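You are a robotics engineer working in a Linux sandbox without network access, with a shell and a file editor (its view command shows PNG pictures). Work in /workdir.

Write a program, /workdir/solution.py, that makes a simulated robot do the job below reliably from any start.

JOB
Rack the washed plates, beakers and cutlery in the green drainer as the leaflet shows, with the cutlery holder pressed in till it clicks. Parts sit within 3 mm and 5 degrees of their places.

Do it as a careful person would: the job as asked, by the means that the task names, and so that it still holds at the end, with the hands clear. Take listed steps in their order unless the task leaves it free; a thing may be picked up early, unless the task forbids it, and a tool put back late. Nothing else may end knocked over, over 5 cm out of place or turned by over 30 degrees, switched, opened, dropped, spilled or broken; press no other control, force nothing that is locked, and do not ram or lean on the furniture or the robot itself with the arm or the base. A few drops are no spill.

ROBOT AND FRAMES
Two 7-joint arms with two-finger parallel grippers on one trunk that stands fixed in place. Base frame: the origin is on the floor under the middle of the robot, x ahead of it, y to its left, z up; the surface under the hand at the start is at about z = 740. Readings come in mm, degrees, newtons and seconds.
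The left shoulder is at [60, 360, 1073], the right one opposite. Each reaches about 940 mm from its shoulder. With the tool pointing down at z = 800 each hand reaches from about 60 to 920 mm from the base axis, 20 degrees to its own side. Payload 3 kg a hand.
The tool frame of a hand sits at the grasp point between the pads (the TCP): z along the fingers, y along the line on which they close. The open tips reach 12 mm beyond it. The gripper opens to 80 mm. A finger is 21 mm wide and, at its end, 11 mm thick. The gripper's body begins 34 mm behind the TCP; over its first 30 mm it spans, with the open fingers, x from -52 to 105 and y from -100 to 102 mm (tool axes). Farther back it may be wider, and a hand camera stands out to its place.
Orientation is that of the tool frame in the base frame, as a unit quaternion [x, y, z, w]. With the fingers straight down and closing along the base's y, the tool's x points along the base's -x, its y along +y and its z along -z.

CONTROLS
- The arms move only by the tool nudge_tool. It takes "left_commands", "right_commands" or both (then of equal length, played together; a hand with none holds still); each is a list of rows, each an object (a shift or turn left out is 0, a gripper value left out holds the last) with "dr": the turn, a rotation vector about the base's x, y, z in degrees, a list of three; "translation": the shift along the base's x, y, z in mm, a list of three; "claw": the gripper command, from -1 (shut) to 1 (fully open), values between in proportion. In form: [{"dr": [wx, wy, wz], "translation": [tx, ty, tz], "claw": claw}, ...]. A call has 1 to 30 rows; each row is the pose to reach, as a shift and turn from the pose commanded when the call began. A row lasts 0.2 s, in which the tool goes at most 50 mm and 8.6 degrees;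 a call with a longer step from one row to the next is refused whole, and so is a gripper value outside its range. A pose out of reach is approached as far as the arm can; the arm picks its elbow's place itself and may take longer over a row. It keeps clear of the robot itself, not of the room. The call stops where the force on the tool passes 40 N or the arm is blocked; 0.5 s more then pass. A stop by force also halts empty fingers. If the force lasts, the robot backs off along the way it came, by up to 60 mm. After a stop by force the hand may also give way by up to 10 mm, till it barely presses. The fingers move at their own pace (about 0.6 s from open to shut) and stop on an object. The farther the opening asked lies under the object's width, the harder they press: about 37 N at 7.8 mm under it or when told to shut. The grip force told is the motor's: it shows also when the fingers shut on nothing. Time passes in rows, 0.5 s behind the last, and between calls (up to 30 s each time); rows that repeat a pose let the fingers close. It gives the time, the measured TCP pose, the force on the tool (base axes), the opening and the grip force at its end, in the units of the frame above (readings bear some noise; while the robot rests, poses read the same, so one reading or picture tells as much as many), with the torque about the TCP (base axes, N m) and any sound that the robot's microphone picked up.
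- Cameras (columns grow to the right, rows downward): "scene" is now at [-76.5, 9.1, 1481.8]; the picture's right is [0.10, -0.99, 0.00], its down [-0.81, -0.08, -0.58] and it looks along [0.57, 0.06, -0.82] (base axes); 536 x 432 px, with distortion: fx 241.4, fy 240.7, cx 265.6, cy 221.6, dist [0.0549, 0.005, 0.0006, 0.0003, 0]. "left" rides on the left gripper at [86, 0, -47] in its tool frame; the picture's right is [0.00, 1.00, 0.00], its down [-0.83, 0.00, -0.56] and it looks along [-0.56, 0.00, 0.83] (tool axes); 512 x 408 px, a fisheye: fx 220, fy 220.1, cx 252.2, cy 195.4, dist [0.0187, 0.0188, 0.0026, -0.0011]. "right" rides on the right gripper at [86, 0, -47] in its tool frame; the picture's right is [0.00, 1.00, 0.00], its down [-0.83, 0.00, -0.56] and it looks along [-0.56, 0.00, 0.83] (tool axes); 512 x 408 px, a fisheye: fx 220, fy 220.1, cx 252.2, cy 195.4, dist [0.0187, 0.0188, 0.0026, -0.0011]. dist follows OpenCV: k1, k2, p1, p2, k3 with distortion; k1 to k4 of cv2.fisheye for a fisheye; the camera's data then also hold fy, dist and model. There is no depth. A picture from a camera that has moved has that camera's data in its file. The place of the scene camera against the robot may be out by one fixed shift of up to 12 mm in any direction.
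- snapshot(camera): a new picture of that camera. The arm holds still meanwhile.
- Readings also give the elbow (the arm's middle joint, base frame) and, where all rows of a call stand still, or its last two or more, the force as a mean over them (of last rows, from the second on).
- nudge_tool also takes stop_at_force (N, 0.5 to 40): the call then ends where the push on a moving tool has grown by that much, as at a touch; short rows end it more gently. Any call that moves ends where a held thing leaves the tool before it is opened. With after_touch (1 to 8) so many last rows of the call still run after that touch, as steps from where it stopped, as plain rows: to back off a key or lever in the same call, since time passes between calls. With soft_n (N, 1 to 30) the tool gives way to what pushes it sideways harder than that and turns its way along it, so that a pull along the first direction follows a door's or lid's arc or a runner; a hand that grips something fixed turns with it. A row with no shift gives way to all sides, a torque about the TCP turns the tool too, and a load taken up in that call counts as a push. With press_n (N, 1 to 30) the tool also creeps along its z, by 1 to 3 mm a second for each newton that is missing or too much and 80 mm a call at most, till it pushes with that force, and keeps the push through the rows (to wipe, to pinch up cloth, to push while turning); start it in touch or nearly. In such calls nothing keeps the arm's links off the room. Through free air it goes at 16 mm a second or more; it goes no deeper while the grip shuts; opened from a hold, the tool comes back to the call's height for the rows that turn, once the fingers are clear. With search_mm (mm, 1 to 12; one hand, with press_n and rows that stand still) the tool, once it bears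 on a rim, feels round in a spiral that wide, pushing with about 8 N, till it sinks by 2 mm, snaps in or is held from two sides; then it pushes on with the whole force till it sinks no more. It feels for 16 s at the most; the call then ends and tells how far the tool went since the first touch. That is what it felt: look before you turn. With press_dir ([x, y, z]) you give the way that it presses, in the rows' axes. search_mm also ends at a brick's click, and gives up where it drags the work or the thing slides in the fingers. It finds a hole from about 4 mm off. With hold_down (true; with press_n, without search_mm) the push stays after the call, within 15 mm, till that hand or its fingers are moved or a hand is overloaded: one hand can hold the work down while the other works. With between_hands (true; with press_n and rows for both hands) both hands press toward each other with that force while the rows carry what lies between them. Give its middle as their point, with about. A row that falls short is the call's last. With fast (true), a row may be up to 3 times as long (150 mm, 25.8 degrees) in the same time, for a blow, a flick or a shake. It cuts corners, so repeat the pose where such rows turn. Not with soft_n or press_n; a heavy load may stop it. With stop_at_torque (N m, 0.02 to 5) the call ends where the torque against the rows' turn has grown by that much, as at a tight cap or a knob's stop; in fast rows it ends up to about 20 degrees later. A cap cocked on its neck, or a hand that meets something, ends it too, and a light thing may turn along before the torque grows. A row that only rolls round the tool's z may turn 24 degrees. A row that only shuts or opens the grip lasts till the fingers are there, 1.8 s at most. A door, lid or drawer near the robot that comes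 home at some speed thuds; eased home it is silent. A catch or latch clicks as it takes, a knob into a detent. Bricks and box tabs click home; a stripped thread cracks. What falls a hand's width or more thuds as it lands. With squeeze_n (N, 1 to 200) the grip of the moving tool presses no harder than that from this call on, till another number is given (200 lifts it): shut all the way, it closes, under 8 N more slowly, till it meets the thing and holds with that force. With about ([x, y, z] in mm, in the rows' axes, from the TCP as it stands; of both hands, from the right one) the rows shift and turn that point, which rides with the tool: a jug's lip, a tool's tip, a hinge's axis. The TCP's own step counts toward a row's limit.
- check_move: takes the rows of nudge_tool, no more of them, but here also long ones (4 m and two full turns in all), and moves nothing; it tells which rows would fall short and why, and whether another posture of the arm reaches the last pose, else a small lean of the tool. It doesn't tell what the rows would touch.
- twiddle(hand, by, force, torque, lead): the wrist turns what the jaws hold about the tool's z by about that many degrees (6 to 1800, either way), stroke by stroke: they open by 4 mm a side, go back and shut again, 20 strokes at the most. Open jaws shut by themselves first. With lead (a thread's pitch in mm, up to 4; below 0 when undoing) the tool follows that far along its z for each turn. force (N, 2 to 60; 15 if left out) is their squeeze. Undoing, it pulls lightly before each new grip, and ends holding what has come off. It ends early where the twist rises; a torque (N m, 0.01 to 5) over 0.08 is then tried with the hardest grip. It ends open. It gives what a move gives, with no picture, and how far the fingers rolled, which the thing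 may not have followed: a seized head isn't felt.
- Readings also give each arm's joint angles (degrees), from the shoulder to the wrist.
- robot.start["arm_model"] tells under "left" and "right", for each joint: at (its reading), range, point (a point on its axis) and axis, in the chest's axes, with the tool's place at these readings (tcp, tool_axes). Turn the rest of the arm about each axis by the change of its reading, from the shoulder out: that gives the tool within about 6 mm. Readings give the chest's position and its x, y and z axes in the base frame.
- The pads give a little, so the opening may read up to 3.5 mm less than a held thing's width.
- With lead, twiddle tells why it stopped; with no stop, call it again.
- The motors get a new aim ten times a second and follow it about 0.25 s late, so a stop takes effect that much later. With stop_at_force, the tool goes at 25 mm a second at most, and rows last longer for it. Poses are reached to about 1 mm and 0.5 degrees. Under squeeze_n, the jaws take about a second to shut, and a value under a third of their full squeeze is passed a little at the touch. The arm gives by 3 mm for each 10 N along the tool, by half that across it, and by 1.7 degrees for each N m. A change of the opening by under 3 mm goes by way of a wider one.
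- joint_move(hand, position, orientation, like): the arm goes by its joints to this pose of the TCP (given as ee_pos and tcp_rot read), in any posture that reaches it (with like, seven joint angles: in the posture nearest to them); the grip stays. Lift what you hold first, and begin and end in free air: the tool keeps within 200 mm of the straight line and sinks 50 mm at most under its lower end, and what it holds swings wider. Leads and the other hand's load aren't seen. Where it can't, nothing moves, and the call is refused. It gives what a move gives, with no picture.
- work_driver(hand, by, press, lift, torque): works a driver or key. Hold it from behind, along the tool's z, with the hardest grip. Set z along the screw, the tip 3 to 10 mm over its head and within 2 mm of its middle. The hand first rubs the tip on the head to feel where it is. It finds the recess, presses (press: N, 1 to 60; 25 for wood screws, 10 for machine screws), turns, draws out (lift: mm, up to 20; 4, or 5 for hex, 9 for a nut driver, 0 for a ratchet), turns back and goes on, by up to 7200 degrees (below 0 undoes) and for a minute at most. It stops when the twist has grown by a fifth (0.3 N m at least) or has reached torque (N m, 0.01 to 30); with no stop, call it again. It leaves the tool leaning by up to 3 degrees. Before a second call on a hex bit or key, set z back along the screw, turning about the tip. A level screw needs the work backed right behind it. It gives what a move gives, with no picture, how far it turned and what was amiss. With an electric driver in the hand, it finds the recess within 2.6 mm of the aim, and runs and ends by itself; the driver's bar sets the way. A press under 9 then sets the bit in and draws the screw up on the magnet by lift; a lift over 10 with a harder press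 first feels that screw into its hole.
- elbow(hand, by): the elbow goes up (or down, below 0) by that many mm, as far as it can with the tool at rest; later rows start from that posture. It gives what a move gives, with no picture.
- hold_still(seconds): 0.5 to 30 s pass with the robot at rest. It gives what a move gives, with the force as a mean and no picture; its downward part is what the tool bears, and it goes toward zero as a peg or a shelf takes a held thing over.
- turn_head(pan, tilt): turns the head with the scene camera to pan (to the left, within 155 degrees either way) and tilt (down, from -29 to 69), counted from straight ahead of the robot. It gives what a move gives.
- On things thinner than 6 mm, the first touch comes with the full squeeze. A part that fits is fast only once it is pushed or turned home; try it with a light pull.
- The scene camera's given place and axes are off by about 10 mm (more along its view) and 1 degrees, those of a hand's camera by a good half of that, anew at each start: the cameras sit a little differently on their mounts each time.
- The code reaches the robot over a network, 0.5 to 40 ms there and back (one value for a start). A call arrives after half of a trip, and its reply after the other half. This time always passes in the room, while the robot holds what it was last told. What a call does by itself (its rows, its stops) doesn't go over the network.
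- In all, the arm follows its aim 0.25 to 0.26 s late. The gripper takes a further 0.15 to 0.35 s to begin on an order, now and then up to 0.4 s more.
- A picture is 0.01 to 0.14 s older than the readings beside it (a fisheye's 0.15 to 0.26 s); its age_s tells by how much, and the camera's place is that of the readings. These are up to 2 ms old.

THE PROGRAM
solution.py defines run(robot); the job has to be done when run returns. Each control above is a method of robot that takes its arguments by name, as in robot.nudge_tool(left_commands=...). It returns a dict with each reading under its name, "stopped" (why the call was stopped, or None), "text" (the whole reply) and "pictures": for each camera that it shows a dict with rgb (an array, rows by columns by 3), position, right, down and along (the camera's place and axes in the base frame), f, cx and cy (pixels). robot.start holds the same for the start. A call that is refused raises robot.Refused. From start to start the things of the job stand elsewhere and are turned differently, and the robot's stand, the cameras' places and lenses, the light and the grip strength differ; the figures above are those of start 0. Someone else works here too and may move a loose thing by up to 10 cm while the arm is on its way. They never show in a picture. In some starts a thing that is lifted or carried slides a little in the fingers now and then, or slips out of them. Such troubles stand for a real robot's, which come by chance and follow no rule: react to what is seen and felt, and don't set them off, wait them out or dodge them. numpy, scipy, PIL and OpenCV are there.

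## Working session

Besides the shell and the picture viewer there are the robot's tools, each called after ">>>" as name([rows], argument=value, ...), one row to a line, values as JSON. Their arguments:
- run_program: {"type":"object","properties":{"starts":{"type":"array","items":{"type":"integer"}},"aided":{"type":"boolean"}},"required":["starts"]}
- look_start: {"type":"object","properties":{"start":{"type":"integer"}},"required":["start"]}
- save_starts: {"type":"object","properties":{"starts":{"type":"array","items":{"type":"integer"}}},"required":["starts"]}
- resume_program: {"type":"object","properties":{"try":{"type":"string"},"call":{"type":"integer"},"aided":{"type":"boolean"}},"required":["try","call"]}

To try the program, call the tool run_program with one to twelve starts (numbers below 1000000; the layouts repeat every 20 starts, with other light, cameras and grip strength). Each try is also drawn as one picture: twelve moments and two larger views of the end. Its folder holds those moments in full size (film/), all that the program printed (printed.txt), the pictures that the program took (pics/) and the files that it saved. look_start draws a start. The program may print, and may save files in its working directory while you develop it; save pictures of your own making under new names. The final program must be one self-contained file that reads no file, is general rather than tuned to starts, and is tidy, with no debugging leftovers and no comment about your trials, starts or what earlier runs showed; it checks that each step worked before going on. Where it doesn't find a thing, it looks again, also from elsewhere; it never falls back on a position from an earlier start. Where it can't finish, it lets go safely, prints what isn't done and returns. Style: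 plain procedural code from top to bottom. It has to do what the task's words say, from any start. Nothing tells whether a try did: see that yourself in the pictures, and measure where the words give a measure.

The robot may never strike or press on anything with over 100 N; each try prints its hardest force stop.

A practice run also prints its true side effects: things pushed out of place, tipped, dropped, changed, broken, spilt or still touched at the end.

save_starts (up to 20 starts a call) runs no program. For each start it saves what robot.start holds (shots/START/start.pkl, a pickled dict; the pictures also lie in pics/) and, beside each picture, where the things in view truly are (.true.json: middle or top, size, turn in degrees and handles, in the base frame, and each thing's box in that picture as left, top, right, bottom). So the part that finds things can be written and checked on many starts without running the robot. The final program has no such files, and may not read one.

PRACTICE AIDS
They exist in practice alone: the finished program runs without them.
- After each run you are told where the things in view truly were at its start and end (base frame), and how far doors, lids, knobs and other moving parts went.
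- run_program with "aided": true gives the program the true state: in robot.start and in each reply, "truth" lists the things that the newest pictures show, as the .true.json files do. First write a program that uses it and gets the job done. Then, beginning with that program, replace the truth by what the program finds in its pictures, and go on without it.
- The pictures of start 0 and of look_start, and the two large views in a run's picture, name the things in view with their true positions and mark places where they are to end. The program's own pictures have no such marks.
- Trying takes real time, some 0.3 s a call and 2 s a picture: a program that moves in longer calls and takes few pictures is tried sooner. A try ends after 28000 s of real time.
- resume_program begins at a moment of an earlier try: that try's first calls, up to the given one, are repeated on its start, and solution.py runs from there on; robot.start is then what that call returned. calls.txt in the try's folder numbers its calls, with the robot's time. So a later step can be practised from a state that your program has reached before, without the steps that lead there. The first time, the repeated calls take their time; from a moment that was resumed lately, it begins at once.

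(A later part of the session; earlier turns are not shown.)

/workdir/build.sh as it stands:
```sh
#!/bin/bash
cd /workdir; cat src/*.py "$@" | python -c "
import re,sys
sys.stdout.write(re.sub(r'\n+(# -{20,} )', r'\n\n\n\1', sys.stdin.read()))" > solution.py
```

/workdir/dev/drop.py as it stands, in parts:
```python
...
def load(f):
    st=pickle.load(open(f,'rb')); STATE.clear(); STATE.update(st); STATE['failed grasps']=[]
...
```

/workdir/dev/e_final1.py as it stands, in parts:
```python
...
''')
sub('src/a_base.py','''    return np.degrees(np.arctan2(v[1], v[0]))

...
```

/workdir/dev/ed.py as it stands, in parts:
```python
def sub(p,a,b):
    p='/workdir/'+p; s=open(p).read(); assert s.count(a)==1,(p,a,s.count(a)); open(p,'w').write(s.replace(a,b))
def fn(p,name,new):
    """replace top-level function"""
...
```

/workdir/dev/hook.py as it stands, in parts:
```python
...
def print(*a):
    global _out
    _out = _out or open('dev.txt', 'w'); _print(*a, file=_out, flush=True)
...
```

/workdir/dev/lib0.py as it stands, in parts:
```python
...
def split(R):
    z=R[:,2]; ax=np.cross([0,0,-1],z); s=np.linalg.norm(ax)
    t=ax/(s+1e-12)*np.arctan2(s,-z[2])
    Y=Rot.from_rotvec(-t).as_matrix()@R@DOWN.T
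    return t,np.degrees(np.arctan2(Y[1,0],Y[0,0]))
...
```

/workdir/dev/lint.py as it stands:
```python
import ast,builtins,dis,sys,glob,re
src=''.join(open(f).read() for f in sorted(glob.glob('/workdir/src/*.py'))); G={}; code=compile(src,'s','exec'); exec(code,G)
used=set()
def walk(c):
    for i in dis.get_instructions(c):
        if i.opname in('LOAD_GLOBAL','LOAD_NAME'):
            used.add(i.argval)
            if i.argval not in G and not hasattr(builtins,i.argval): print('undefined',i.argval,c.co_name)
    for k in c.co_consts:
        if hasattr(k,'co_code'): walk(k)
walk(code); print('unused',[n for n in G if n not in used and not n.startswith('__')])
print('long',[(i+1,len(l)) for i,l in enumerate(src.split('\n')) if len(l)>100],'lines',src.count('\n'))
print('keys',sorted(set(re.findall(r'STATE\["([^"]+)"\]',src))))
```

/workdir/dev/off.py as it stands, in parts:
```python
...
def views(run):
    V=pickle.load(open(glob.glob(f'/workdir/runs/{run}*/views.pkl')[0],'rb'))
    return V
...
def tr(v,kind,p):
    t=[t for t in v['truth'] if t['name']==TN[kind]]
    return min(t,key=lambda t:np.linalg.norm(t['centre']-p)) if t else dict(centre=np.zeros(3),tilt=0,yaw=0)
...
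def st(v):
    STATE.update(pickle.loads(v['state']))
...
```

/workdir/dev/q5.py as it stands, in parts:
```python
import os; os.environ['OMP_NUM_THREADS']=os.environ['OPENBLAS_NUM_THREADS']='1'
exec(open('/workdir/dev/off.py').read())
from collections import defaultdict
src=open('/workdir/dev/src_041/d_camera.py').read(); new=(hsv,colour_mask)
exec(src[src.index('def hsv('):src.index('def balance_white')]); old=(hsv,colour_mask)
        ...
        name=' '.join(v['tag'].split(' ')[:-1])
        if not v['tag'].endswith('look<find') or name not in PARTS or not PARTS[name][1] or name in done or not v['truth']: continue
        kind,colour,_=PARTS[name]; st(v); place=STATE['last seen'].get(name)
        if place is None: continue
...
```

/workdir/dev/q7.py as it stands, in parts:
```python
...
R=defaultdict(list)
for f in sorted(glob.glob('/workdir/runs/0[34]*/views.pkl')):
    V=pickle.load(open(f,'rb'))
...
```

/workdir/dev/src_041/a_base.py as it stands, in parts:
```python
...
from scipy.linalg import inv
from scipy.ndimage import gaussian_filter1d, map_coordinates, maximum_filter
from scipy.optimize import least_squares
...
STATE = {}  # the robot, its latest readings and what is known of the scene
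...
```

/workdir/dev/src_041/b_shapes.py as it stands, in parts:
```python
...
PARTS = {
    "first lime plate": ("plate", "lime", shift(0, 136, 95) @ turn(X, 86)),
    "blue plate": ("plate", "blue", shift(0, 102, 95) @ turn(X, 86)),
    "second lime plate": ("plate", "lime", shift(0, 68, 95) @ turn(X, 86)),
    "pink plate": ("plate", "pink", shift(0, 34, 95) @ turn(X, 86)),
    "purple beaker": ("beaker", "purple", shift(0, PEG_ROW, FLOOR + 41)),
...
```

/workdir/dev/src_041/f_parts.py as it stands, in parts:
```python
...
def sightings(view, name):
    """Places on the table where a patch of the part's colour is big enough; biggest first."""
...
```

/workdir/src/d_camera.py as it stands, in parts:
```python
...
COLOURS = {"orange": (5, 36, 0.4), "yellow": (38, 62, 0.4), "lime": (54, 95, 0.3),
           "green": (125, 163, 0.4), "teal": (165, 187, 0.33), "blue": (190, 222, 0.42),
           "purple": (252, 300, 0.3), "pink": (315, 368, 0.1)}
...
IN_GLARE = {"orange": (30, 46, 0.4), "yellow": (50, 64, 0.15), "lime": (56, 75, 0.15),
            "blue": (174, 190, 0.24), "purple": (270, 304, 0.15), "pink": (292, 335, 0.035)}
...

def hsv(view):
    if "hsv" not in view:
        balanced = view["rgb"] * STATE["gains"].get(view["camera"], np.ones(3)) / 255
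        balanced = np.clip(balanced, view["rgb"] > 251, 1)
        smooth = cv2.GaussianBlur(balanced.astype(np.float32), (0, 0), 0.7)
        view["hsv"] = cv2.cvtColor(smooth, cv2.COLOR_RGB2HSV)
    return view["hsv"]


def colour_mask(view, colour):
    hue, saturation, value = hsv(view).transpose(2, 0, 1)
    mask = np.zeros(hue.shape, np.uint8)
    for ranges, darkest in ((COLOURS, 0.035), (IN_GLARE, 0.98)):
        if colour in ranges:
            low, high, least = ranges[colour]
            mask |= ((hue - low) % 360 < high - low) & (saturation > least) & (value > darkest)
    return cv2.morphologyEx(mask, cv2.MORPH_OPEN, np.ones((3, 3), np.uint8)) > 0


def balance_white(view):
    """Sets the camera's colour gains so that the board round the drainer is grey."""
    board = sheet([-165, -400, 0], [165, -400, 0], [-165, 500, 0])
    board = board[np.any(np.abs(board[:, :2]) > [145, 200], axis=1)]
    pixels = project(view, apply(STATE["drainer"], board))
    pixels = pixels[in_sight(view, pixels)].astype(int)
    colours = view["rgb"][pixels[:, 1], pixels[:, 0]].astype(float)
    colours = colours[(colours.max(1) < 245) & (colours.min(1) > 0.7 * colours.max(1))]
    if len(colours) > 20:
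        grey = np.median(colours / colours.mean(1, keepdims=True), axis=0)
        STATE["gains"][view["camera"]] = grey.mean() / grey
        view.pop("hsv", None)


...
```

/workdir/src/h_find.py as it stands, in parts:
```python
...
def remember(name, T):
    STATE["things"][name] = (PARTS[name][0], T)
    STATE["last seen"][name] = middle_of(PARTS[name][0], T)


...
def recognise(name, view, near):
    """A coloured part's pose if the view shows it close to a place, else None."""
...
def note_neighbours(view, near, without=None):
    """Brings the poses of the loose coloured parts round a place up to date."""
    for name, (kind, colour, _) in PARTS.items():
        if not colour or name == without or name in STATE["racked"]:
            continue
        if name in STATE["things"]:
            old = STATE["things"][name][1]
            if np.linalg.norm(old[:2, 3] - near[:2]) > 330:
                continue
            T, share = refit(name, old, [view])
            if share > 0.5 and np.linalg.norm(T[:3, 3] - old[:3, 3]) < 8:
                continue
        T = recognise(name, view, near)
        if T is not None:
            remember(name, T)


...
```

```bash
cd /workdir; python - <<'E'
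exec(open('dev/ed.py').read())
fn('src/d_camera.py','colour_mask','''
def tinted(view, low, high, least):
    hue, saturation, value = hsv(view).transpose(2, 0, 1)
    return ((hue - low) % 360 < high - low) & (saturation > least) & (value > 0.035)


def colour_mask(view, colour):
    """The patches that surely show the colour, together with their overexposed pixels."""
    sure, glare = tinted(view, *COLOURS[colour]), hsv(view)[..., 2] > 0.98
    mask = sure | glare & tinted(view, *IN_GLARE.get(colour, COLOURS[colour]))
    mask = cv2.morphologyEx(np.uint8(mask), cv2.MORPH_OPEN, np.ones((3, 3), np.uint8))
    if colour in ("yellow", "teal"):  # in glare, lime, orange and blue take on these colours
        sure &= ~glare
    count, patch = cv2.connectedComponents(mask)
    shares = mean(sure, patch, np.arange(count))
    return (mask > 0) & (shares[patch] > 0.04)
''')
sub('src/a_base.py','map_coordinates, maximum_filter','map_coordinates, maximum_filter, mean')
E
cat > dev/q8.py <<'E'
import os; os.environ['OMP_NUM_THREADS']=os.environ['OPENBLAS_NUM_THREADS']='1'
exec(open('/workdir/dev/off.py').read())
from collections import Counter
src=open('/workdir/dev/src_041/d_camera.py').read(); new=(hsv,colour_mask)
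exec(src[src.index('def hsv('):src.index('def balance_white')]); old=(hsv,colour_mask)
C=Counter(); t0=time.time()
for f in [g for p in sys.argv[1].split(',') for g in sorted(glob.glob(f'/workdir/runs/{p}/views.pkl'))]:
    for i,v in enumerate(pickle.load(open(f,'rb'))):
        name=' '.join(v['tag'].split(' ')[:-1])
        if not v['tag'].endswith('look<find') or name not in PARTS or not PARTS[name][1] or not v['truth'] or time.time()-t0>420: continue
        st(v); place=STATE['last seen'].get(name); level=np.percentile(v['rgb'].mean(2),85)
        if place is None: continue
        for g in map(float,sys.argv[2].split(',')):
            w=dict(v,rgb=np.clip(v['rgb']*(g and max(g/level,1) or 1),0,255).astype(np.uint8))
            for tag,(hsv,colour_mask) in (('old',old),('new',new)):
                w.pop('hsv',None)
                for other,(kind,colour,_) in PARTS.items():
                    if not colour or other==name or other in STATE['racked'] or colour==PARTS[name][1]: continue
                    T=recognise(other,w,place)
                    if T is None: continue
                    e=np.linalg.norm(T[:2,3]-tr(v,kind,T[:3,3])['centre'][:2]); onit=np.linalg.norm(T[:2,3]-place[:2])<50
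                    C[g,tag,'phantom' if e>35 or onit else 'real']+=1
                    if (e>35 or onit): print(f.split('/')[3],i,name,g,tag,'phantom',other,T[:3,3].round(),round(e),flush=True)
print(sorted(C.items()))
E
(python dev/q8.py '043_start304,043_start220,043_start314,037_start220' 0 > /tmp/d0.txt 2>&1; python dev/q5.py 0 4 0,270,340 >> /tmp/d0.txt 2>&1) & python dev/q8.py '039_start2[135]9,039_start230,037_start22[23]' 0,270,320 > /tmp/d1.txt 2>&1; wait; sed 's/np.int64//g' /tmp/d0.txt /tmp/d1.txt
```

```text
043_start304 18 first lime plate 0.0 old phantom cutlery holder [610. 487. 788.] 702
043_start304 18 first lime plate 0.0 new phantom blue plate [625. 555. 765.] 47
043_start304 18 first lime plate 0.0 new phantom cutlery holder [610. 488. 788.] 703
043_start314 26 second lime plate 0.0 old phantom cutlery holder [388. 145. 810.] 386
043_start314 26 second lime plate 0.0 new phantom cutlery holder [388. 145. 810.] 386
[((0.0, 'new', 'phantom'), 3), ((0.0, 'new', 'real'), 17), ((0.0, 'old', 'phantom'), 2), ((0.0, 'old', 'real'), 15)]
worse 037_start232 33 yellow beaker 340.0
('blue', 0.0) [6, (6), (6)]
('blue', 270.0) [6, (6), (6)]
('blue', 340.0) [6, (0), (6)]
('lime', 0.0) [12, (12), (12)]
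('lime', 270.0) [12, (12), (12)]
('lime', 340.0) [12, (12), (12)]
('orange', 0.0) [6, (5), (5)]
('orange', 270.0) [6, (5), (5)]
('orange', 340.0) [6, 5, (5)]
('pink', 0.0) [6, (6), (6)]
('pink', 270.0) [6, (5), (6)]
('pink', 340.0) [6, 0, (1)]
('purple', 0.0) [6, (5), (5)]
('purple', 270.0) [6, (5), (5)]
('purple', 340.0) [6, (5), (5)]
('teal', 0.0) [6, 6, 6]
('teal', 270.0) [6, 6, 6]
('teal', 340.0) [6, 6, 6]
('yellow', 0.0) [6, 6, 6]
('yellow', 270.0) [6, 5, 6]
('yellow', 340.0) [6, 5, 4]
039_start239 13 blue plate 0.0 new phantom pink plate [340. 515. 826.] 64
039_start259 13 blue plate 0.0 old phantom pink plate [350. 513. 826.] 74
039_start259 13 blue plate 0.0 new phantom pink plate [350. 513. 826.] 74
039_start259 13 blue plate 270.0 new phantom pink plate [331. 516. 826.] 55
039_start259 17 second lime plate 320.0 old phantom yellow beaker [268. 307. 796.] 389
039_start259 37 yellow beaker 0.0 old phantom cutlery holder [399.  92. 794.] 402
039_start259 37 yellow beaker 0.0 new phantom cutlery holder [399.  92. 794.] 402
039_start259 37 yellow beaker 270.0 old phantom cutlery holder [408.  91. 793.] 399
039_start259 37 yellow beaker 270.0 new phantom cutlery holder [408.  91. 793.] 399
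039_start259 37 yellow beaker 320.0 old phantom cutlery holder [400.  92. 793.] 402
039_start259 37 yellow beaker 320.0 new phantom cutlery holder [400.  92. 793.] 402
037_start223 36 orange beaker 0.0 old phantom cutlery holder [ 514. -171.  788.] 49
037_start223 36 orange beaker 0.0 new phantom cutlery holder [ 514. -171.  788.] 49
037_start223 36 orange beaker 270.0 old phantom cutlery holder [ 515. -168.  788.] 52
[((0.0, 'new', 'phantom'), 4), ((0.0, 'new', 'real'), 34), ((0.0, 'old', 'phantom'), 3), ((0.0, 'old', 'real'), 35), ((270.0, 'new', 'phantom'), 2), ((270.0, 'new', 'real'), 32), ((270.0, 'old', 'phantom'), 2), ((270.0, 'old', 'real'), 25), ((320.0, 'new', 'phantom'), 1), ((320.0, 'new', 'real'), 23), ((320.0, 'old', 'phantom'), 2), ((320.0, 'old', 'real'), 25)]
```

```bash
cd /workdir; python - <<'E'
exec(open('dev/ed.py').read())
sub('src/d_camera.py','shares[patch] > 0.04','shares[patch] > 0.015')
sub('src/h_find.py','''        T = recognise(name, view, near)
        if T is not None:
            remember(name, T)
''','''        T, before = recognise(name, view, near), STATE["last seen"].get(name)
        if T is not None and (before is None or np.linalg.norm(T[:3, 3] - before) < 180):
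            remember(name, T)
''')
E
(python dev/q8.py '043_start304,043_start220,037_start220' 0 > /tmp/d0.txt 2>&1; python dev/q5.py 0 4 0,340 >> /tmp/d0.txt 2>&1) & 
cat > dev/q9.py <<'E'
# scene sightings against the truth, for all saved starts
exec(open('/workdir/dev/off.py').read())
src=open('/workdir/dev/src_041/d_camera.py').read(); new=(hsv,colour_mask)
exec(src[src.index('def hsv('):src.index('def balance_white')]); old=(hsv,colour_mask)
for f in sorted(glob.glob('/workdir/runs/0[34]*/views.pkl')):
    V=pickle.load(open(f,'rb'))
    if V[0]['camera']!='scene' or len(V)<10 or not V[0]['truth']: continue
    for g in (1,1.5):
      out=[]
      for hsv,colour_mask in (old,new):
        st(V[9]); STATE['things']={}; STATE['last seen']={}; scene=dict(V[0],rgb=np.uint8(np.clip(V[0]['rgb']*g,0,255))); scene.pop('hsv',None); bad=[]
        for name,(kind,colour,_) in PARTS.items():
            if colour:
                seen=[p for p in sightings(scene,name) if all(np.linalg.norm(p-o)>30 for o in STATE['last seen'].values())]
                if seen:
                    STATE['last seen'][name]=seen[0]; e=np.linalg.norm((tr(V[0],kind,seen[0])['centre']-seen[0])[:2])
                    if e>70: bad.append(f'{name[:8]}:{e:.0f}')
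                else: bad.append(name[:8]+':-')
        out.append(bad)
      if out[0] or out[1]: print(f.split('/')[3],g,*out)
E
python dev/q9.py; wait; sed 's/np.int64//g' /tmp/d0.txt | grep -v "^('[bltp]"
```

```text
034_start165 1.5 ['cutlery :865'] []
035_start180 1.5 ['pink pla:-'] []
035_start181 1.5 ['orange b:333', 'cutlery :868'] []
035_start184 1.5 ['cutlery :718'] []
035_start187 1 ['orange b:387'] ['orange b:387']
035_start187 1.5 ['orange b:387'] ['orange b:387']
035_start188 1.5 ['blue pla:-', 'pink pla:-', 'cutlery :990'] ['pink pla:-']
035_start196 1 ['orange b:391'] ['orange b:391']
035_start196 1.5 ['orange b:391'] ['orange b:391']
035_start199 1 ['pink pla:-'] ['pink pla:-']
035_start199 1.5 ['blue pla:-', 'pink pla:-', 'cutlery :895'] ['pink pla:-']
036_start200 1.5 ['blue pla:72'] []
036_start208 1.5 ['pink pla:-'] ['pink pla:-']
036_start219 1 ['pink pla:-'] ['pink pla:-']
036_start219 1.5 ['pink pla:-'] ['pink pla:-']
037_start220 1.5 ['blue pla:-', 'pink pla:-', 'cutlery :742'] ['pink pla:-']
037_start239 1 ['pink pla:-'] ['pink pla:-']
037_start239 1.5 ['pink pla:-', 'cutlery :861'] ['pink pla:-']
039_start179 1 ['pink pla:-'] ['pink pla:-']
039_start179 1.5 ['pink pla:-', 'cutlery :872'] ['pink pla:-']
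039_start199 1 ['pink pla:-'] ['pink pla:-']
039_start199 1.5 ['blue pla:-', 'pink pla:-', 'cutlery :894'] ['pink pla:-']
039_start219 1 ['pink pla:-'] ['pink pla:-']
039_start219 1.5 ['pink pla:-'] ['pink pla:-']
039_start239 1 ['pink pla:-'] ['pink pla:-']
039_start239 1.5 ['pink pla:-', 'cutlery :861'] ['pink pla:-']
039_start248 1.5 ['pink pla:-'] []
039_start253 1.5 ['blue pla:-', 'cutlery :1007'] []
039_start259 1 ['pink pla:-'] ['pink pla:-']
039_start259 1.5 ['pink pla:-'] ['pink pla:-']
041_start297 1.5 ['blue pla:-', 'pink pla:633', 'orange b:453', 'cutlery :938'] ['orange b:453']
043_start220 1.5 ['blue pla:-', 'pink pla:-', 'cutlery :742'] ['pink pla:-']
043_start249 1.5 ['cutlery :811'] []
043_start314 1.5 ['blue pla:-', 'cutlery :841'] []
043_start304 18 first lime plate 0.0 old phantom cutlery holder [610. 487. 788.] 702
043_start304 18 first lime plate 0.0 new phantom blue plate [625. 555. 765.] 47
043_start304 18 first lime plate 0.0 new phantom cutlery holder [610. 488. 788.] 703
043_start304 31 second lime plate 0.0 new phantom yellow beaker [356. 332. 796.] 759
[((0.0, 'new', 'phantom'), 3), ((0.0, 'new', 'real'), 13), ((0.0, 'old', 'phantom'), 1), ((0.0, 'old', 'real'), 11)]
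('orange', 0.0) [6, (5), (5)]
('orange', 340.0) [6, 5, (5)]
('yellow', 0.0) [6, 6, 6]
('yellow', 340.0) [6, 5, 6]
```

>>> save_starts(starts=[500,501,502,503,504,505,506,507,508,509,510,511,512,513,514,515,516,517,518,519])

```text
shots/500: start.pkl, pics/000_scene.true.json, pics/000_right.true.json, pics/000_left.true.json
shots/501: start.pkl, pics/000_scene.true.json, pics/000_right.true.json, pics/000_left.true.json
shots/502: start.pkl, pics/000_scene.true.json, pics/000_right.true.json, pics/000_left.true.json
shots/503: start.pkl, pics/000_scene.true.json, pics/000_right.true.json, pics/000_left.true.json
shots/504: start.pkl, pics/000_scene.true.json, pics/000_right.true.json, pics/000_left.true.json
shots/505: start.pkl, pics/000_scene.true.json, pics/000_right.true.json, pics/000_left.true.json
shots/506: start.pkl, pics/000_scene.true.json, pics/000_right.true.json, pics/000_left.true.json
shots/507: start.pkl, pics/000_scene.true.json, pics/000_right.true.json, pics/000_left.true.json
shots/508: start.pkl, pics/000_scene.true.json, pics/000_right.true.json, pics/000_left.true.json
shots/509: start.pkl, pics/000_scene.true.json, pics/000_right.true.json, pics/000_left.true.json
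shots/510: start.pkl, pics/000_scene.true.json, pics/000_right.true.json, pics/000_left.true.json
shots/511: start.pkl, pics/000_scene.true.json, pics/000_right.true.json, pics/000_left.true.json
shots/512: start.pkl, pics/000_scene.true.json, pics/000_right.true.json, pics/000_left.true.json
shots/513: start.pkl, pics/000_scene.true.json, pics/000_right.true.json, pics/000_left.true.json
shots/514: start.pkl, pics/000_scene.true.json, pics/000_right.true.json, pics/000_left.true.json
shots/515: start.pkl, pics/000_scene.true.json, pics/000_right.true.json, pics/000_left.true.json
shots/516: start.pkl, pics/000_scene.true.json, pics/000_right.true.json, pics/000_left.true.json
shots/517: start.pkl, pics/000_scene.true.json, pics/000_right.true.json, pics/000_left.true.json
shots/518: start.pkl, pics/000_scene.true.json, pics/000_right.true.json, pics/000_left.true.json
shots/519: start.pkl, pics/000_scene.true.json, pics/000_right.true.json, pics/000_left.true.json
```

>>> save_starts(starts=[520,521,522,523,524,525,526,527,528,529,530,531,532,533,534,535,536,537,538,539])

```text
shots/520: start.pkl, pics/000_scene.true.json, pics/000_right.true.json, pics/000_left.true.json
shots/521: start.pkl, pics/000_scene.true.json, pics/000_right.true.json, pics/000_left.true.json
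shots/522: start.pkl, pics/000_scene.true.json, pics/000_right.true.json, pics/000_left.true.json
shots/523: start.pkl, pics/000_scene.true.json, pics/000_right.true.json, pics/000_left.true.json
shots/524: start.pkl, pics/000_scene.true.json, pics/000_right.true.json, pics/000_left.true.json
shots/525: start.pkl, pics/000_scene.true.json, pics/000_right.true.json, pics/000_left.true.json
shots/526: start.pkl, pics/000_scene.true.json, pics/000_right.true.json, pics/000_left.true.json
shots/527: start.pkl, pics/000_scene.true.json, pics/000_right.true.json, pics/000_left.true.json
shots/528: start.pkl, pics/000_scene.true.json, pics/000_right.true.json, pics/000_left.true.json
shots/529: start.pkl, pics/000_scene.true.json, pics/000_right.true.json, pics/000_left.true.json
shots/530: start.pkl, pics/000_scene.true.json, pics/000_right.true.json, pics/000_left.true.json
shots/531: start.pkl, pics/000_scene.true.json, pics/000_right.true.json, pics/000_left.true.json
shots/532: start.pkl, pics/000_scene.true.json, pics/000_right.true.json, pics/000_left.true.json
shots/533: start.pkl, pics/000_scene.true.json, pics/000_right.true.json, pics/000_left.true.json
shots/534: start.pkl, pics/000_scene.true.json, pics/000_right.true.json, pics/000_left.true.json
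shots/535: start.pkl, pics/000_scene.true.json, pics/000_right.true.json, pics/000_left.true.json
shots/536: start.pkl, pics/000_scene.true.json, pics/000_right.true.json, pics/000_left.true.json
shots/537: start.pkl, pics/000_scene.true.json, pics/000_right.true.json, pics/000_left.true.json
shots/538: start.pkl, pics/000_scene.true.json, pics/000_right.true.json, pics/000_left.true.json
shots/539: start.pkl, pics/000_scene.true.json, pics/000_right.true.json, pics/000_left.true.json
```

>>> save_starts(starts=[540,541,542,543,544,545,546,547,548,549,550,551,552,553,554,555,556,557,558,559])

```text
shots/540: start.pkl, pics/000_scene.true.json, pics/000_right.true.json, pics/000_left.true.json
shots/541: start.pkl, pics/000_scene.true.json, pics/000_right.true.json, pics/000_left.true.json
shots/542: start.pkl, pics/000_scene.true.json, pics/000_right.true.json, pics/000_left.true.json
shots/543: start.pkl, pics/000_scene.true.json, pics/000_right.true.json, pics/000_left.true.json
shots/544: start.pkl, pics/000_scene.true.json, pics/000_right.true.json, pics/000_left.true.json
shots/545: start.pkl, pics/000_scene.true.json, pics/000_right.true.json, pics/000_left.true.json
shots/546: start.pkl, pics/000_scene.true.json, pics/000_right.true.json, pics/000_left.true.json
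shots/547: start.pkl, pics/000_scene.true.json, pics/000_right.true.json, pics/000_left.true.json
shots/548: start.pkl, pics/000_scene.true.json, pics/000_right.true.json, pics/000_left.true.json
shots/549: start.pkl, pics/000_scene.true.json, pics/000_right.true.json, pics/000_left.true.json
shots/550: start.pkl, pics/000_scene.true.json, pics/000_right.true.json, pics/000_left.true.json
shots/551: start.pkl, pics/000_scene.true.json, pics/000_right.true.json, pics/000_left.true.json
shots/552: start.pkl, pics/000_scene.true.json, pics/000_right.true.json, pics/000_left.true.json
shots/553: start.pkl, pics/000_scene.true.json, pics/000_right.true.json, pics/000_left.true.json
shots/554: start.pkl, pics/000_scene.true.json, pics/000_right.true.json, pics/000_left.true.json
shots/555: start.pkl, pics/000_scene.true.json, pics/000_right.true.json, pics/000_left.true.json
shots/556: start.pkl, pics/000_scene.true.json, pics/000_right.true.json, pics/000_left.true.json
shots/557: start.pkl, pics/000_scene.true.json, pics/000_right.true.json, pics/000_left.true.json
shots/558: start.pkl, pics/000_scene.true.json, pics/000_right.true.json, pics/000_left.true.json
shots/559: start.pkl, pics/000_scene.true.json, pics/000_right.true.json, pics/000_left.true.json
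```

```bash
cd /workdir; python - <<'E'
import glob,cv2,numpy as np
for c in ('left','right','scene'):
    L=[]
    for f in glob.glob(f'shots/*/pics/000_{c}.png')+glob.glob(f'runs/042_start3[01]4/pics/000_{c}.png')+glob.glob(f'runs/043_start220/pics/000_{c}.png'):
        im=cv2.imread(f); L.append(((im.max(2)>250).mean().round(2),round(im.mean()),f.split('/')[1]))
    print(c,len(L),[f'{s}:{a}/{m}' for a,m,s in sorted(L,reverse=True)[:9]]); print('   dark',[f'{s}:{m}' for a,m,s in sorted(L,key=lambda l:l[1])[:5]])
E
```

```text
left 83 ['042_start304:0.28/172', '043_start220:0.14/134', '559:0.11/134', '515:0.09/126', '9:0.08/143', '042_start314:0.08/126', '547:0.05/131', '533:0.04/135', '527:0.04/133']
   dark ['10:86', '558:90', '535:90', '505:91', '524:91']
right 83 ['547:0.01/121', '17:0.01/119', '517:0.01/113', '545:0.01/108', '515:0.01/105', '2:0.01/94', '6:0.0/118', '15:0.0/116', '9:0.0/110']
   dark ['540:68', '508:77', '12:78', '526:79', '1:80']
scene 83 ['3:0.15/161', '522:0.13/148', '521:0.11/150', '519:0.11/144', '2:0.11/142', '546:0.1/141', '512:0.1/134', '7:0.09/140', '043_start220:0.08/146']
   dark ['534:101', '13:102', '530:107', '542:108', '525:109']
```

```bash
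cd /workdir; cp -r src dev/src_044; ./build.sh; python dev/lint.py; ./build.sh dev/hook.py; python -c "import ast;ast.parse(open('solution.py').read())"; df -h /workdir | tail -1
```

```text
unused ['run']
long [] lines 1961
keys ['began', 'clicked', 'drainer', 'failed grasps', 'gains', 'held', 'last seen', 'mounts', 'racked', 'readings', 'robot', 'things', 'tries', 'trouble']
/dev/vda        252G  6.3G   75G   8% /
```

>>> run_program(starts=[304,303,220,559,547,540], aided=true)

```text
start 304: the program ran to its end; ended at 848 s after 591 calls; force stops 0; side effects: none; picture: runs/047_start304/film.png
truly, at the start (base frame, mm): small plate middle [361.0, 325.0, 763.0], turned 178.0 degrees; small plate middle [617.0, 509.0, 763.0], turned -53.0 degrees; small plate middle [594.0, 281.0, 763.0], turned 179.0 degrees; small plate middle [337.0, 553.0, 763.0], turned -57.0 degrees; beaker middle [484.0, -424.0, 781.0], turned 89.0 degrees; beaker middle [394.0, -428.0, 781.0], turned -134.0 degrees; beaker middle [677.0, -356.0, 781.0], turned -150.0 degrees; rice spoon middle [440.0, -255.0, 755.0], turned 27.0 degrees; rice spoon middle [383.0, -255.0, 755.0], turned 27.0 degrees; small ladle middle [320.0, -273.0, 761.0], turned 101.0 degrees; cutlery holder middle [595.0, -215.0, 788.0], turned -74.0 degrees; drainer leaflet middle [795.0, 125.0, 873.0], turned -88.0 degrees; dish drainer middle [455.0, 25.0, 794.0], turned -90.0 degrees; long draining board middle [455.0, 90.0, 754.0], turned -90.0 degrees
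truly, at the end (base frame, mm): small plate middle [455.0, 93.0, 844.0], turned -163.0 degrees; small plate middle [455.0, 127.0, 844.0], turned -1.0 degrees; small plate middle [455.0, 161.0, 846.0], turned -176.0 degrees; small plate middle [455.0, 59.0, 844.0], turned -1.0 degrees; beaker middle [383.0, -26.0, 811.0], turned 150.0 degrees; beaker middle [455.0, -25.0, 811.0], turned -78.0 degrees; beaker middle [526.0, -25.0, 811.0], turned -68.0 degrees; rice spoon middle [410.0, -124.0, 850.0], turned -97.0 degrees; rice spoon middle [500.0, -123.0, 851.0], turned -88.0 degrees; small ladle middle [457.0, -133.0, 866.0], turned -86.0 degrees; cutlery holder middle [455.0, -107.0, 808.0], turned -90.0 degrees
real 1233 cpu 53 racked 11

start 303: the program ran to its end; ended at 750 s after 480 calls; force stops 1, the hardest at 40 N; side effects: none; picture: runs/047_start303/film.png
truly, at the start (base frame, mm): small plate middle [365.0, 345.0, 763.0], turned -90.0 degrees; small plate middle [568.0, 561.0, 763.0], turned -167.0 degrees; small plate middle [545.0, 345.0, 763.0], turned -90.0 degrees; small plate middle [365.0, 525.0, 763.0], turned -90.0 degrees; beaker middle [572.0, -389.0, 781.0], turned 39.0 degrees; beaker middle [679.0, -331.0, 781.0], turned -164.0 degrees; beaker middle [692.0, -124.0, 781.0], turned -142.0 degrees; rice spoon middle [440.0, -205.0, 755.0], turned 26.0 degrees; rice spoon middle [383.0, -205.0, 755.0], turned 26.0 degrees; small ladle middle [320.0, -223.0, 761.0], turned 100.0 degrees; cutlery holder middle [513.0, -220.0, 788.0], turned 0.0 degrees; drainer leaflet middle [776.0, 173.0, 873.0], turned -90.0 degrees; dish drainer middle [455.0, 75.0, 794.0], turned -90.0 degrees; long draining board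 middle [455.0, 140.0, 754.0], turned -90.0 degrees
truly, at the end (base frame, mm): small plate middle [455.0, 143.0, 846.0], turned -177.0 degrees; small plate middle [455.0, 177.0, 845.0], turned -178.0 degrees; small plate middle [455.0, 211.0, 846.0], turned -5.0 degrees; small plate middle [455.0, 109.0, 846.0], turned -7.0 degrees; beaker middle [382.0, 25.0, 811.0], turned 63.0 degrees; beaker middle [456.0, 25.0, 811.0], turned -116.0 degrees; beaker middle [527.0, 25.0, 811.0], turned -76.0 degrees; rice spoon middle [410.0, -73.0, 850.0], turned -94.0 degrees; rice spoon middle [499.0, -73.0, 850.0], turned -85.0 degrees; small ladle middle [455.0, -83.0, 866.0], turned -88.0 degrees; cutlery holder middle [454.0, -57.0, 808.0], turned -90.0 degrees
real 1095 cpu 45 racked 11

start 220: the program ran to its end; ended at 1180 s after 794 calls; force stops 0; side effects: none; picture: runs/047_start220/film.png
truly, at the start (base frame, mm): small plate middle [315.0, 295.0, 763.0], turned -90.0 degrees; small plate middle [561.0, 502.0, 763.0], turned 109.0 degrees; small plate middle [495.0, 295.0, 763.0], turned -90.0 degrees; small plate middle [322.0, 549.0, 763.0], turned -2.0 degrees; beaker middle [358.0, -415.0, 787.0], turned 136.0 degrees; beaker middle [615.0, -359.0, 781.0], turned 126.0 degrees; beaker middle [581.0, -156.0, 791.0], turned 21.0 degrees; rice spoon middle [390.0, -255.0, 755.0], turned 27.0 degrees; rice spoon middle [333.0, -255.0, 755.0], turned 27.0 degrees; small ladle middle [270.0, -273.0, 761.0], turned 101.0 degrees; cutlery holder middle [465.0, -240.0, 788.0], turned -179.0 degrees; dish drainer middle [405.0, 25.0, 794.0], turned -90.0 degrees; long draining board middle [405.0, 90.0, 754.0], turned -90.0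 degrees; drainer leaflet middle [761.0, 166.0, 873.0], turned -86.0 degrees
truly, at the end (base frame, mm): small plate middle [405.0, 93.0, 846.0], turned -79.0 degrees; small plate middle [405.0, 127.0, 845.0], turned 177.0 degrees; small plate middle [405.0, 161.0, 844.0], turned 6.0 degrees; small plate middle [405.0, 59.0, 844.0], turned 1.0 degrees; beaker middle [332.0, -26.0, 811.0], turned -46.0 degrees; beaker middle [457.0, -645.0, 30.0], turned 24.0 degrees; beaker middle [478.0, -26.0, 811.0], turned 43.0 degrees; rice spoon middle [361.0, -124.0, 850.0], turned -96.0 degrees; rice spoon middle [450.0, -124.0, 851.0], turned -86.0 degrees; small ladle middle [406.0, -133.0, 866.0], turned -90.0 degrees; cutlery holder middle [406.0, -107.0, 808.0], turned 90.0 degrees
real 1687 cpu 69 racked 10

start 559: the program ran to its end; ended at 820 s after 518 calls; force stops 0; side effects: none; picture: runs/047_start559/film.png
truly, at the start (base frame, mm): small plate middle [270.0, 330.0, 763.0], turned -148.0 degrees; small plate middle [537.0, 562.0, 763.0], turned 114.0 degrees; small plate middle [523.0, 305.0, 763.0], turned -82.0 degrees; small plate middle [281.0, 539.0, 763.0], turned -95.0 degrees; beaker middle [465.0, -437.0, 781.0], turned -61.0 degrees; beaker middle [641.0, -342.0, 765.0], turned 120.0 degrees; beaker middle [583.0, 78.0, 791.0], turned -90.0 degrees; rice spoon middle [390.0, -255.0, 755.0], turned 26.0 degrees; rice spoon middle [333.0, -255.0, 755.0], turned 26.0 degrees; small ladle middle [270.0, -273.0, 761.0], turned 101.0 degrees; cutlery holder middle [461.0, -305.0, 788.0], turned 4.0 degrees; drainer leaflet middle [749.0, 27.0, 873.0], turned -87.0 degrees; dish drainer middle [405.0, 25.0, 794.0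], turned -90.0 degrees; long draining board middle [405.0, 90.0, 754.0], turned -90.0 degrees
truly, at the end (base frame, mm): small plate middle [405.0, 93.0, 846.0], turned -8.0 degrees; small plate middle [405.0, 127.0, 846.0], turned 176.0 degrees; small plate middle [405.0, 161.0, 846.0], turned -1.0 degrees; small plate middle [405.0, 59.0, 844.0], turned -6.0 degrees; beaker middle [331.0, -25.0, 811.0], turned -41.0 degrees; beaker middle [405.0, -24.0, 811.0], turned -150.0 degrees; beaker middle [477.0, -25.0, 811.0], turned 78.0 degrees; rice spoon middle [361.0, -125.0, 850.0], turned -94.0 degrees; rice spoon middle [450.0, -125.0, 850.0], turned -83.0 degrees; small ladle middle [406.0, -134.0, 866.0], turned -90.0 degrees; cutlery holder middle [406.0, -108.0, 808.0], turned -90.0 degrees
real 1198 cpu 58 racked 11

start 547: the program ran to its end; ended at 945 s after 623 calls; force stops 0; side effects: none; picture: runs/047_start547/film.png
truly, at the start (base frame, mm): small plate middle [415.0, 195.0, 763.0], turned -90.0 degrees; small plate middle [665.0, 439.0, 763.0], turned -70.0 degrees; small plate middle [595.0, 195.0, 763.0], turned -90.0 degrees; small plate middle [409.0, 404.0, 763.0], turned 93.0 degrees; beaker middle [668.0, -537.0, 781.0], turned -105.0 degrees; beaker middle [728.0, -395.0, 781.0], turned 27.0 degrees; beaker middle [570.0, -464.0, 791.0], turned -17.0 degrees; rice spoon middle [490.0, -355.0, 755.0], turned 26.0 degrees; rice spoon middle [433.0, -355.0, 755.0], turned 26.0 degrees; small ladle middle [370.0, -373.0, 761.0], turned 100.0 degrees; cutlery holder middle [454.0, -529.0, 778.0], turned -82.0 degrees; drainer leaflet middle [827.0, 91.0, 873.0], turned -88.0 degrees; dish drainer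 middle [505.0, -75.0, 794.0], turned -90.0 degrees; long draining board middle [505.0, -10.0, 754.0], turned -90.0 degrees
truly, at the end (base frame, mm): small plate middle [506.0, -7.0, 846.0], turned -92.0 degrees; small plate middle [506.0, 27.0, 845.0], turned -1.0 degrees; small plate middle [506.0, 61.0, 844.0], turned -20.0 degrees; small plate middle [506.0, -41.0, 846.0], turned 172.0 degrees; beaker middle [435.0, -125.0, 811.0], turned -68.0 degrees; beaker middle [506.0, -125.0, 811.0], turned 79.0 degrees; beaker middle [578.0, -123.0, 811.0], turned 76.0 degrees; rice spoon middle [462.0, -226.0, 850.0], turned -92.0 degrees; rice spoon middle [550.0, -226.0, 850.0], turned -84.0 degrees; small ladle middle [507.0, -236.0, 865.0], turned -87.0 degrees; cutlery holder middle [505.0, -208.0, 808.0], turned -90.0 degrees
real 1363 cpu 52 racked 11

start 540: the program ran to its end; ended at 895 s after 591 calls; force stops 0; side effects: none; picture: runs/047_start540/film.png
truly, at the start (base frame, mm): small plate middle [315.0, 295.0, 763.0], turned -90.0 degrees; small plate middle [561.0, 502.0, 763.0], turned 109.0 degrees; small plate middle [495.0, 295.0, 763.0], turned -90.0 degrees; small plate middle [322.0, 549.0, 763.0], turned -2.0 degrees; beaker middle [358.0, -415.0, 787.0], turned 136.0 degrees; beaker middle [615.0, -359.0, 781.0], turned 126.0 degrees; beaker middle [581.0, -156.0, 791.0], turned 21.0 degrees; rice spoon middle [390.0, -255.0, 755.0], turned 27.0 degrees; rice spoon middle [333.0, -255.0, 755.0], turned 27.0 degrees; small ladle middle [270.0, -273.0, 761.0], turned 101.0 degrees; cutlery holder middle [465.0, -240.0, 788.0], turned -179.0 degrees; drainer leaflet middle [761.0, 165.0, 873.0], turned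 -86.0 degrees; dish drainer middle [405.0, 25.0, 794.0], turned -90.0 degrees; long draining board middle [405.0, 90.0, 754.0], turned -90.0 degrees
truly, at the end (base frame, mm): small plate middle [405.0, 93.0, 844.0], turned -1.0 degrees; small plate middle [405.0, 127.0, 845.0], turned 177.0 degrees; small plate middle [405.0, 161.0, 844.0], turned -1.0 degrees; small plate middle [405.0, 59.0, 846.0], turned 2.0 degrees; beaker middle [332.0, -25.0, 811.0], turned -49.0 degrees; beaker middle [404.0, -24.0, 811.0], turned -132.0 degrees; beaker middle [478.0, -24.0, 811.0], turned 46.0 degrees; rice spoon middle [361.0, -125.0, 850.0], turned -91.0 degrees; rice spoon middle [450.0, -125.0, 850.0], turned -81.0 degrees; small ladle middle [405.0, -135.0, 866.0], turned -89.0 degrees; cutlery holder middle [405.0, -108.0, 808.0], turned 90.0 degrees
real 1293 cpu 72 racked 11
```

```bash
cd /workdir; ls runs | tail -20; ls runs/047_start220 | head; wc -l solution.py src/*.py; tail -60 runs/047_start220/printed.txt
```

```text
042_start306
042_start309
042_start310
042_start312
042_start314
042_start315
042_start317
042_start319
043_start220
043_start241
043_start249
043_start303
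043_start304
043_start314
047_start220
047_start303
047_start304
047_start540
047_start547
047_start559
calls.txt
dev.txt
end.pkl
film
film.png
log.pkl
pics
printed.txt
solution.py
state_121.pkl
  2043 solution.py
    74 src/a_base.py
   164 src/b_shapes.py
   331 src/c_motion.py
   207 src/d_camera.py
   132 src/e_drainer.py
   146 src/f_parts.py
   156 src/g_cutlery.py
   105 src/h_find.py
   258 src/i_plan.py
   196 src/j_skills.py
   192 src/k_job.py
  4004 total
real 1687 cpu 69 racked 10
```

```bash
cd /workdir; grep -n -i "beaker\|purple" runs/047_start220/dev.txt | cut -c1-260 | head -80; wc -l runs/047_start220/dev.txt
```

```text
25:== purple beaker call 255 t 398
29:purple beaker: it slipped out of the fingers
30:== purple beaker call 271 t 421
31:purple beaker: it was not found
32:== yellow beaker call 315 t 471
35:== orange beaker call 346 t 515
38:== purple beaker call 379 t 560
39:purple beaker: it was not found
40:== purple beaker call 422 t 609
41:purple beaker: it was not found
42:== purple beaker call 475 t 676
43:purple beaker: it was not found
79:   -- not shown in place: orange beaker 126
80:   -- not shown in place: yellow beaker 127
88:Not done: purple beaker
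88 runs/047_start220/dev.txt
```

```bash
cd /workdir; cut -c1-240 runs/047_start220/dev.txt; sed -n 250,280p runs/047_start220/calls.txt | cut -c1-300
```

```text
drainer [404.8  24.7 750.8] 0.59 [array([-5.7,  3. , -6.1]), array([ 3.2, -0.7,  3.5])] leaflet [663. 161.]
== first lime plate call 37 t 48
   grasp left at [494.6 295.  763.4] tilt 0/33 q [  3.  26.  -0. 139.   1.  16. -45.] cost 25 comfort 131 0.6s
first lime plate: the hand met something
== first lime plate call 51 t 72
   grasp left at [501.9 323.1 763.7] tilt 0/48 q [  14.   26.   -2.  134.  -15.   27. -126.] cost 0 comfort 147 0.6s
   hand: shift [ 0.1 -0.3  2.6] turn 1.9 w 3.7 err [ 1.3 -0.4 -2.1] tilt 91.1/90
== blue plate call 84 t 128
   grasp left at [560.5 501.2 763.1] tilt 0/-10 q [-22.  36.   1. 115.   9.  38. -60.] cost 0 comfort 148 0.4s
   hand: shift [ -4.4 -15.6  -9.1] turn 12.4 w 8.7 err [ 2.3 -0.9 -6.7] tilt 76.6/77
== second lime plate call 121 t 185
   grasp left at [314.3 295.  763.2] tilt 1/40 q [  2.  14.   1. 167. -19.  -1. -51.] cost 25 comfort 36 0.4s
   hand: shift [4.4 3.7 0.6] turn 7.7 w 1.8 err [ 1.2 -6.8 15.1] tilt 96.6/93
second lime plate: it does not go down
   hand: shift [ 5.1 -0.6  1.3] turn 2.2 w 1.8 err [-4.5 -5.1 14.4] tilt 88.2/86
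second lime plate: it does not go down
   hand: shift [-2.2  1.2  3.2] turn 1.6 w 1.7 err [-2.2 -3.2 11. ] tilt 90.2/87
second lime plate: it does not go down
== second lime plate call 178 t 277
   grasp left at [401.1 298.1 763.4] tilt 0/-33 q [-14.  15.  20. 161.  57.   5. -42.] cost 0 comfort 70 0.4s
   hand: shift [-0.4 -0.9  1.9] turn 1.4 w 4.8 err [-0.6 -0.3 -1.2] tilt 90.4/89
== pink plate call 209 t 327
   grasp left at [321.6 548.7 762.9] tilt 0/67 q [-46.  17.   4. 152.  11.  20. -72.] cost 0 comfort 117 0.2s
   hand: shift [ -3.7 -19.5 -13.3] turn 16.5 w 7.9 err [  3.8  -0.7 -10.4] tilt 72.5/73
== purple beaker call 255 t 398
   grasp right at [ 610.3 -359.6  793.5] tilt 4/-175 q [ -2.  23.   2. 130.  -1.  23. -15.] cost 0 comfort 148 0.6s
   >> 268 nudge_tool row 7 (right hand): the held thing left the tool
   >> 269 nudge_tool heard: thud, thud
purple beaker: it slipped out of the fingers
== purple beaker call 271 t 421
purple beaker: it was not found
== yellow beaker call 315 t 471
   grasp right at [ 580.4 -156.5  791.8] tilt 0/142 q [ 19.  25.   2. 125.  -2.  29. -45.] cost 0 comfort 148 0.7s
   hand: shift [-0.3  0.5 -0.7] turn 0.8 w 46.9 err [ 0.2 -0.4  0.7] tilt 1.0/0
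== orange beaker call 346 t 515
   grasp right at [ 357.6 -415.7  787.9] tilt 15/-90 q [ -2.  -1. -10. 167.  41.  22.  36.] cost 0 comfort 35 0.6s
   hand: shift [ 0.2 -0.  -0.7] turn 0.8 w 47.2 err [ 0.5 -0.4  0.7] tilt 1.0/1
== purple beaker call 379 t 560
purple beaker: it was not found
== purple beaker call 422 t 609
purple beaker: it was not found
== purple beaker call 475 t 676
purple beaker: it was not found
   -- not shown in place: second lime plate 94
   -- not shown in place: blue plate 95
   -- not shown in place: first lime plate 95
== cutlery holder call 536 t 757
   grasp right at [ 464.9 -240.1  788.2] tilt 0/-21 q [ 17.  11.  -0. 152.   0.  17. -75.] cost 0 comfort 122 0.0s
   >> 556 nudge_tool row 10 (right hand): the held thing left the tool
cutlery holder: it slipped out of the fingers
== cutlery holder call 559 t 794
   grasp right at [ 408.3 -132.4  803.2] tilt 60/-89 q [ 19.   7.  11. 155.  62.  17.  60.] cost 41 comfort 95 0.5s
   hand: shift [ 1.2 -0.2  0.8] turn 4.3 w 59.8 err [ 0.4 -0.1  0.4] tilt 4.3/2
== cutlery holder call 590 t 840
   grasp right at [ 501.5 -224.5  788.2] tilt 0/-32 q [ 14.  15.   2. 144.  -1.  20.  18.] cost 0 comfort 145 0.1s
   hand: shift [-0.7  0.3  0.4] turn 1.1 w 31.3 err [-0.7  0.7  0.1] tilt 1.1/1
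   >> 613 nudge_tool heard: snap
   -- not shown in place: second lime plate 105
   -- not shown in place: blue plate 106
   -- not shown in place: first lime plate 106
== far spoon call 627 t 898
   grasp right at [ 333.2 -271.6  760.8] tilt 90/-89 q [  29.   12.  -14.  163.   94.   30. -168.] cost 0 comfort 60 0.1s
   bowl 0.43 [0.  0.2] tilt 10.5/11
   bowl 0.43 [ 0.2 -0.2] tilt 10.4/11
== near spoon call 662 t 955
   grasp right at [ 389.6 -271.4  760.8] tilt 90/-89 q [  -9.   17.   20.  156.   80.   22. -159.] cost 0 comfort 67 0.1s
   >> 676 nudge_tool row 7 (right hand): the held thing left the tool
near spoon: it slipped out of the fingers
== near spoon call 679 t 989
   grasp right at [ 390.8 -270.   760.8] tilt 90/-90 q [  -8.   17.   19.  155.   81.   22. -159.] cost 0 comfort 67 0.1s
   bowl 0.45 [ 0.1 -0.1] tilt 10.5/11
   bowl 0.39 [ 0.1 -0.3] tilt 10.4/11
== ladle call 716 t 1049
   grasp right at [ 269.9 -302.8  771.8] tilt 90/-90 q [ 37.   9.  -4. 167. -52.  32.  -6.] cost 55 comfort 35 0.6s
== ladle call 744 t 1098
   grasp right at [ 457.4 -314.5  767.4] tilt 83/-44 q [  -3.   21.    6.  143.   25.   33. -156.] cost 0 comfort 141 0.1s
   bowl 0.41 [-0.1  0.5] tilt 10.2/10
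   bowl 0.40 [-0.1  0.7] tilt 10.3/10
   -- not shown in place: orange beaker 126
   -- not shown in place: yellow beaker 127
   -- not shown in place: pink plate 127
   -- not shown in place: second lime plate 127
   -- not shown in place: second lime plate 127
   -- not shown in place: blue plate 128
   -- not shown in place: blue plate 128
   -- not shown in place: first lime plate 128
   -- not shown in place: first lime plate 128
Not done: purple beaker
250 393.2 s joint_move
251 394.9 s nudge_tool
252 394.9 s snapshot
253 397.4 s joint_move
254 398.4 s nudge_tool
255 398.4 s snapshot
256 401.1 s joint_move
257 402.0 s nudge_tool
258 402.0 s snapshot
259 404.1 s nudge_tool
260 405.9 s joint_move
261 406.8 s nudge_tool
262 406.8 s check_move
263 406.9 s snapshot
264 409.3 s nudge_tool
265 411.2 s nudge_tool
266 412.8 s nudge_tool
267 414.4 s nudge_tool
268 417.2 s nudge_tool
269 418.0 s nudge_tool
270 419.1 s nudge_tool
271 421.2 s nudge_tool
272 422.7 s joint_move
273 423.6 s nudge_tool
274 425.1 s nudge_tool
275 425.1 s snapshot
276 427.3 s joint_move
277 428.2 s nudge_tool
278 428.2 s snapshot
279 430.1 s joint_move
280 431.7 s joint_move
```

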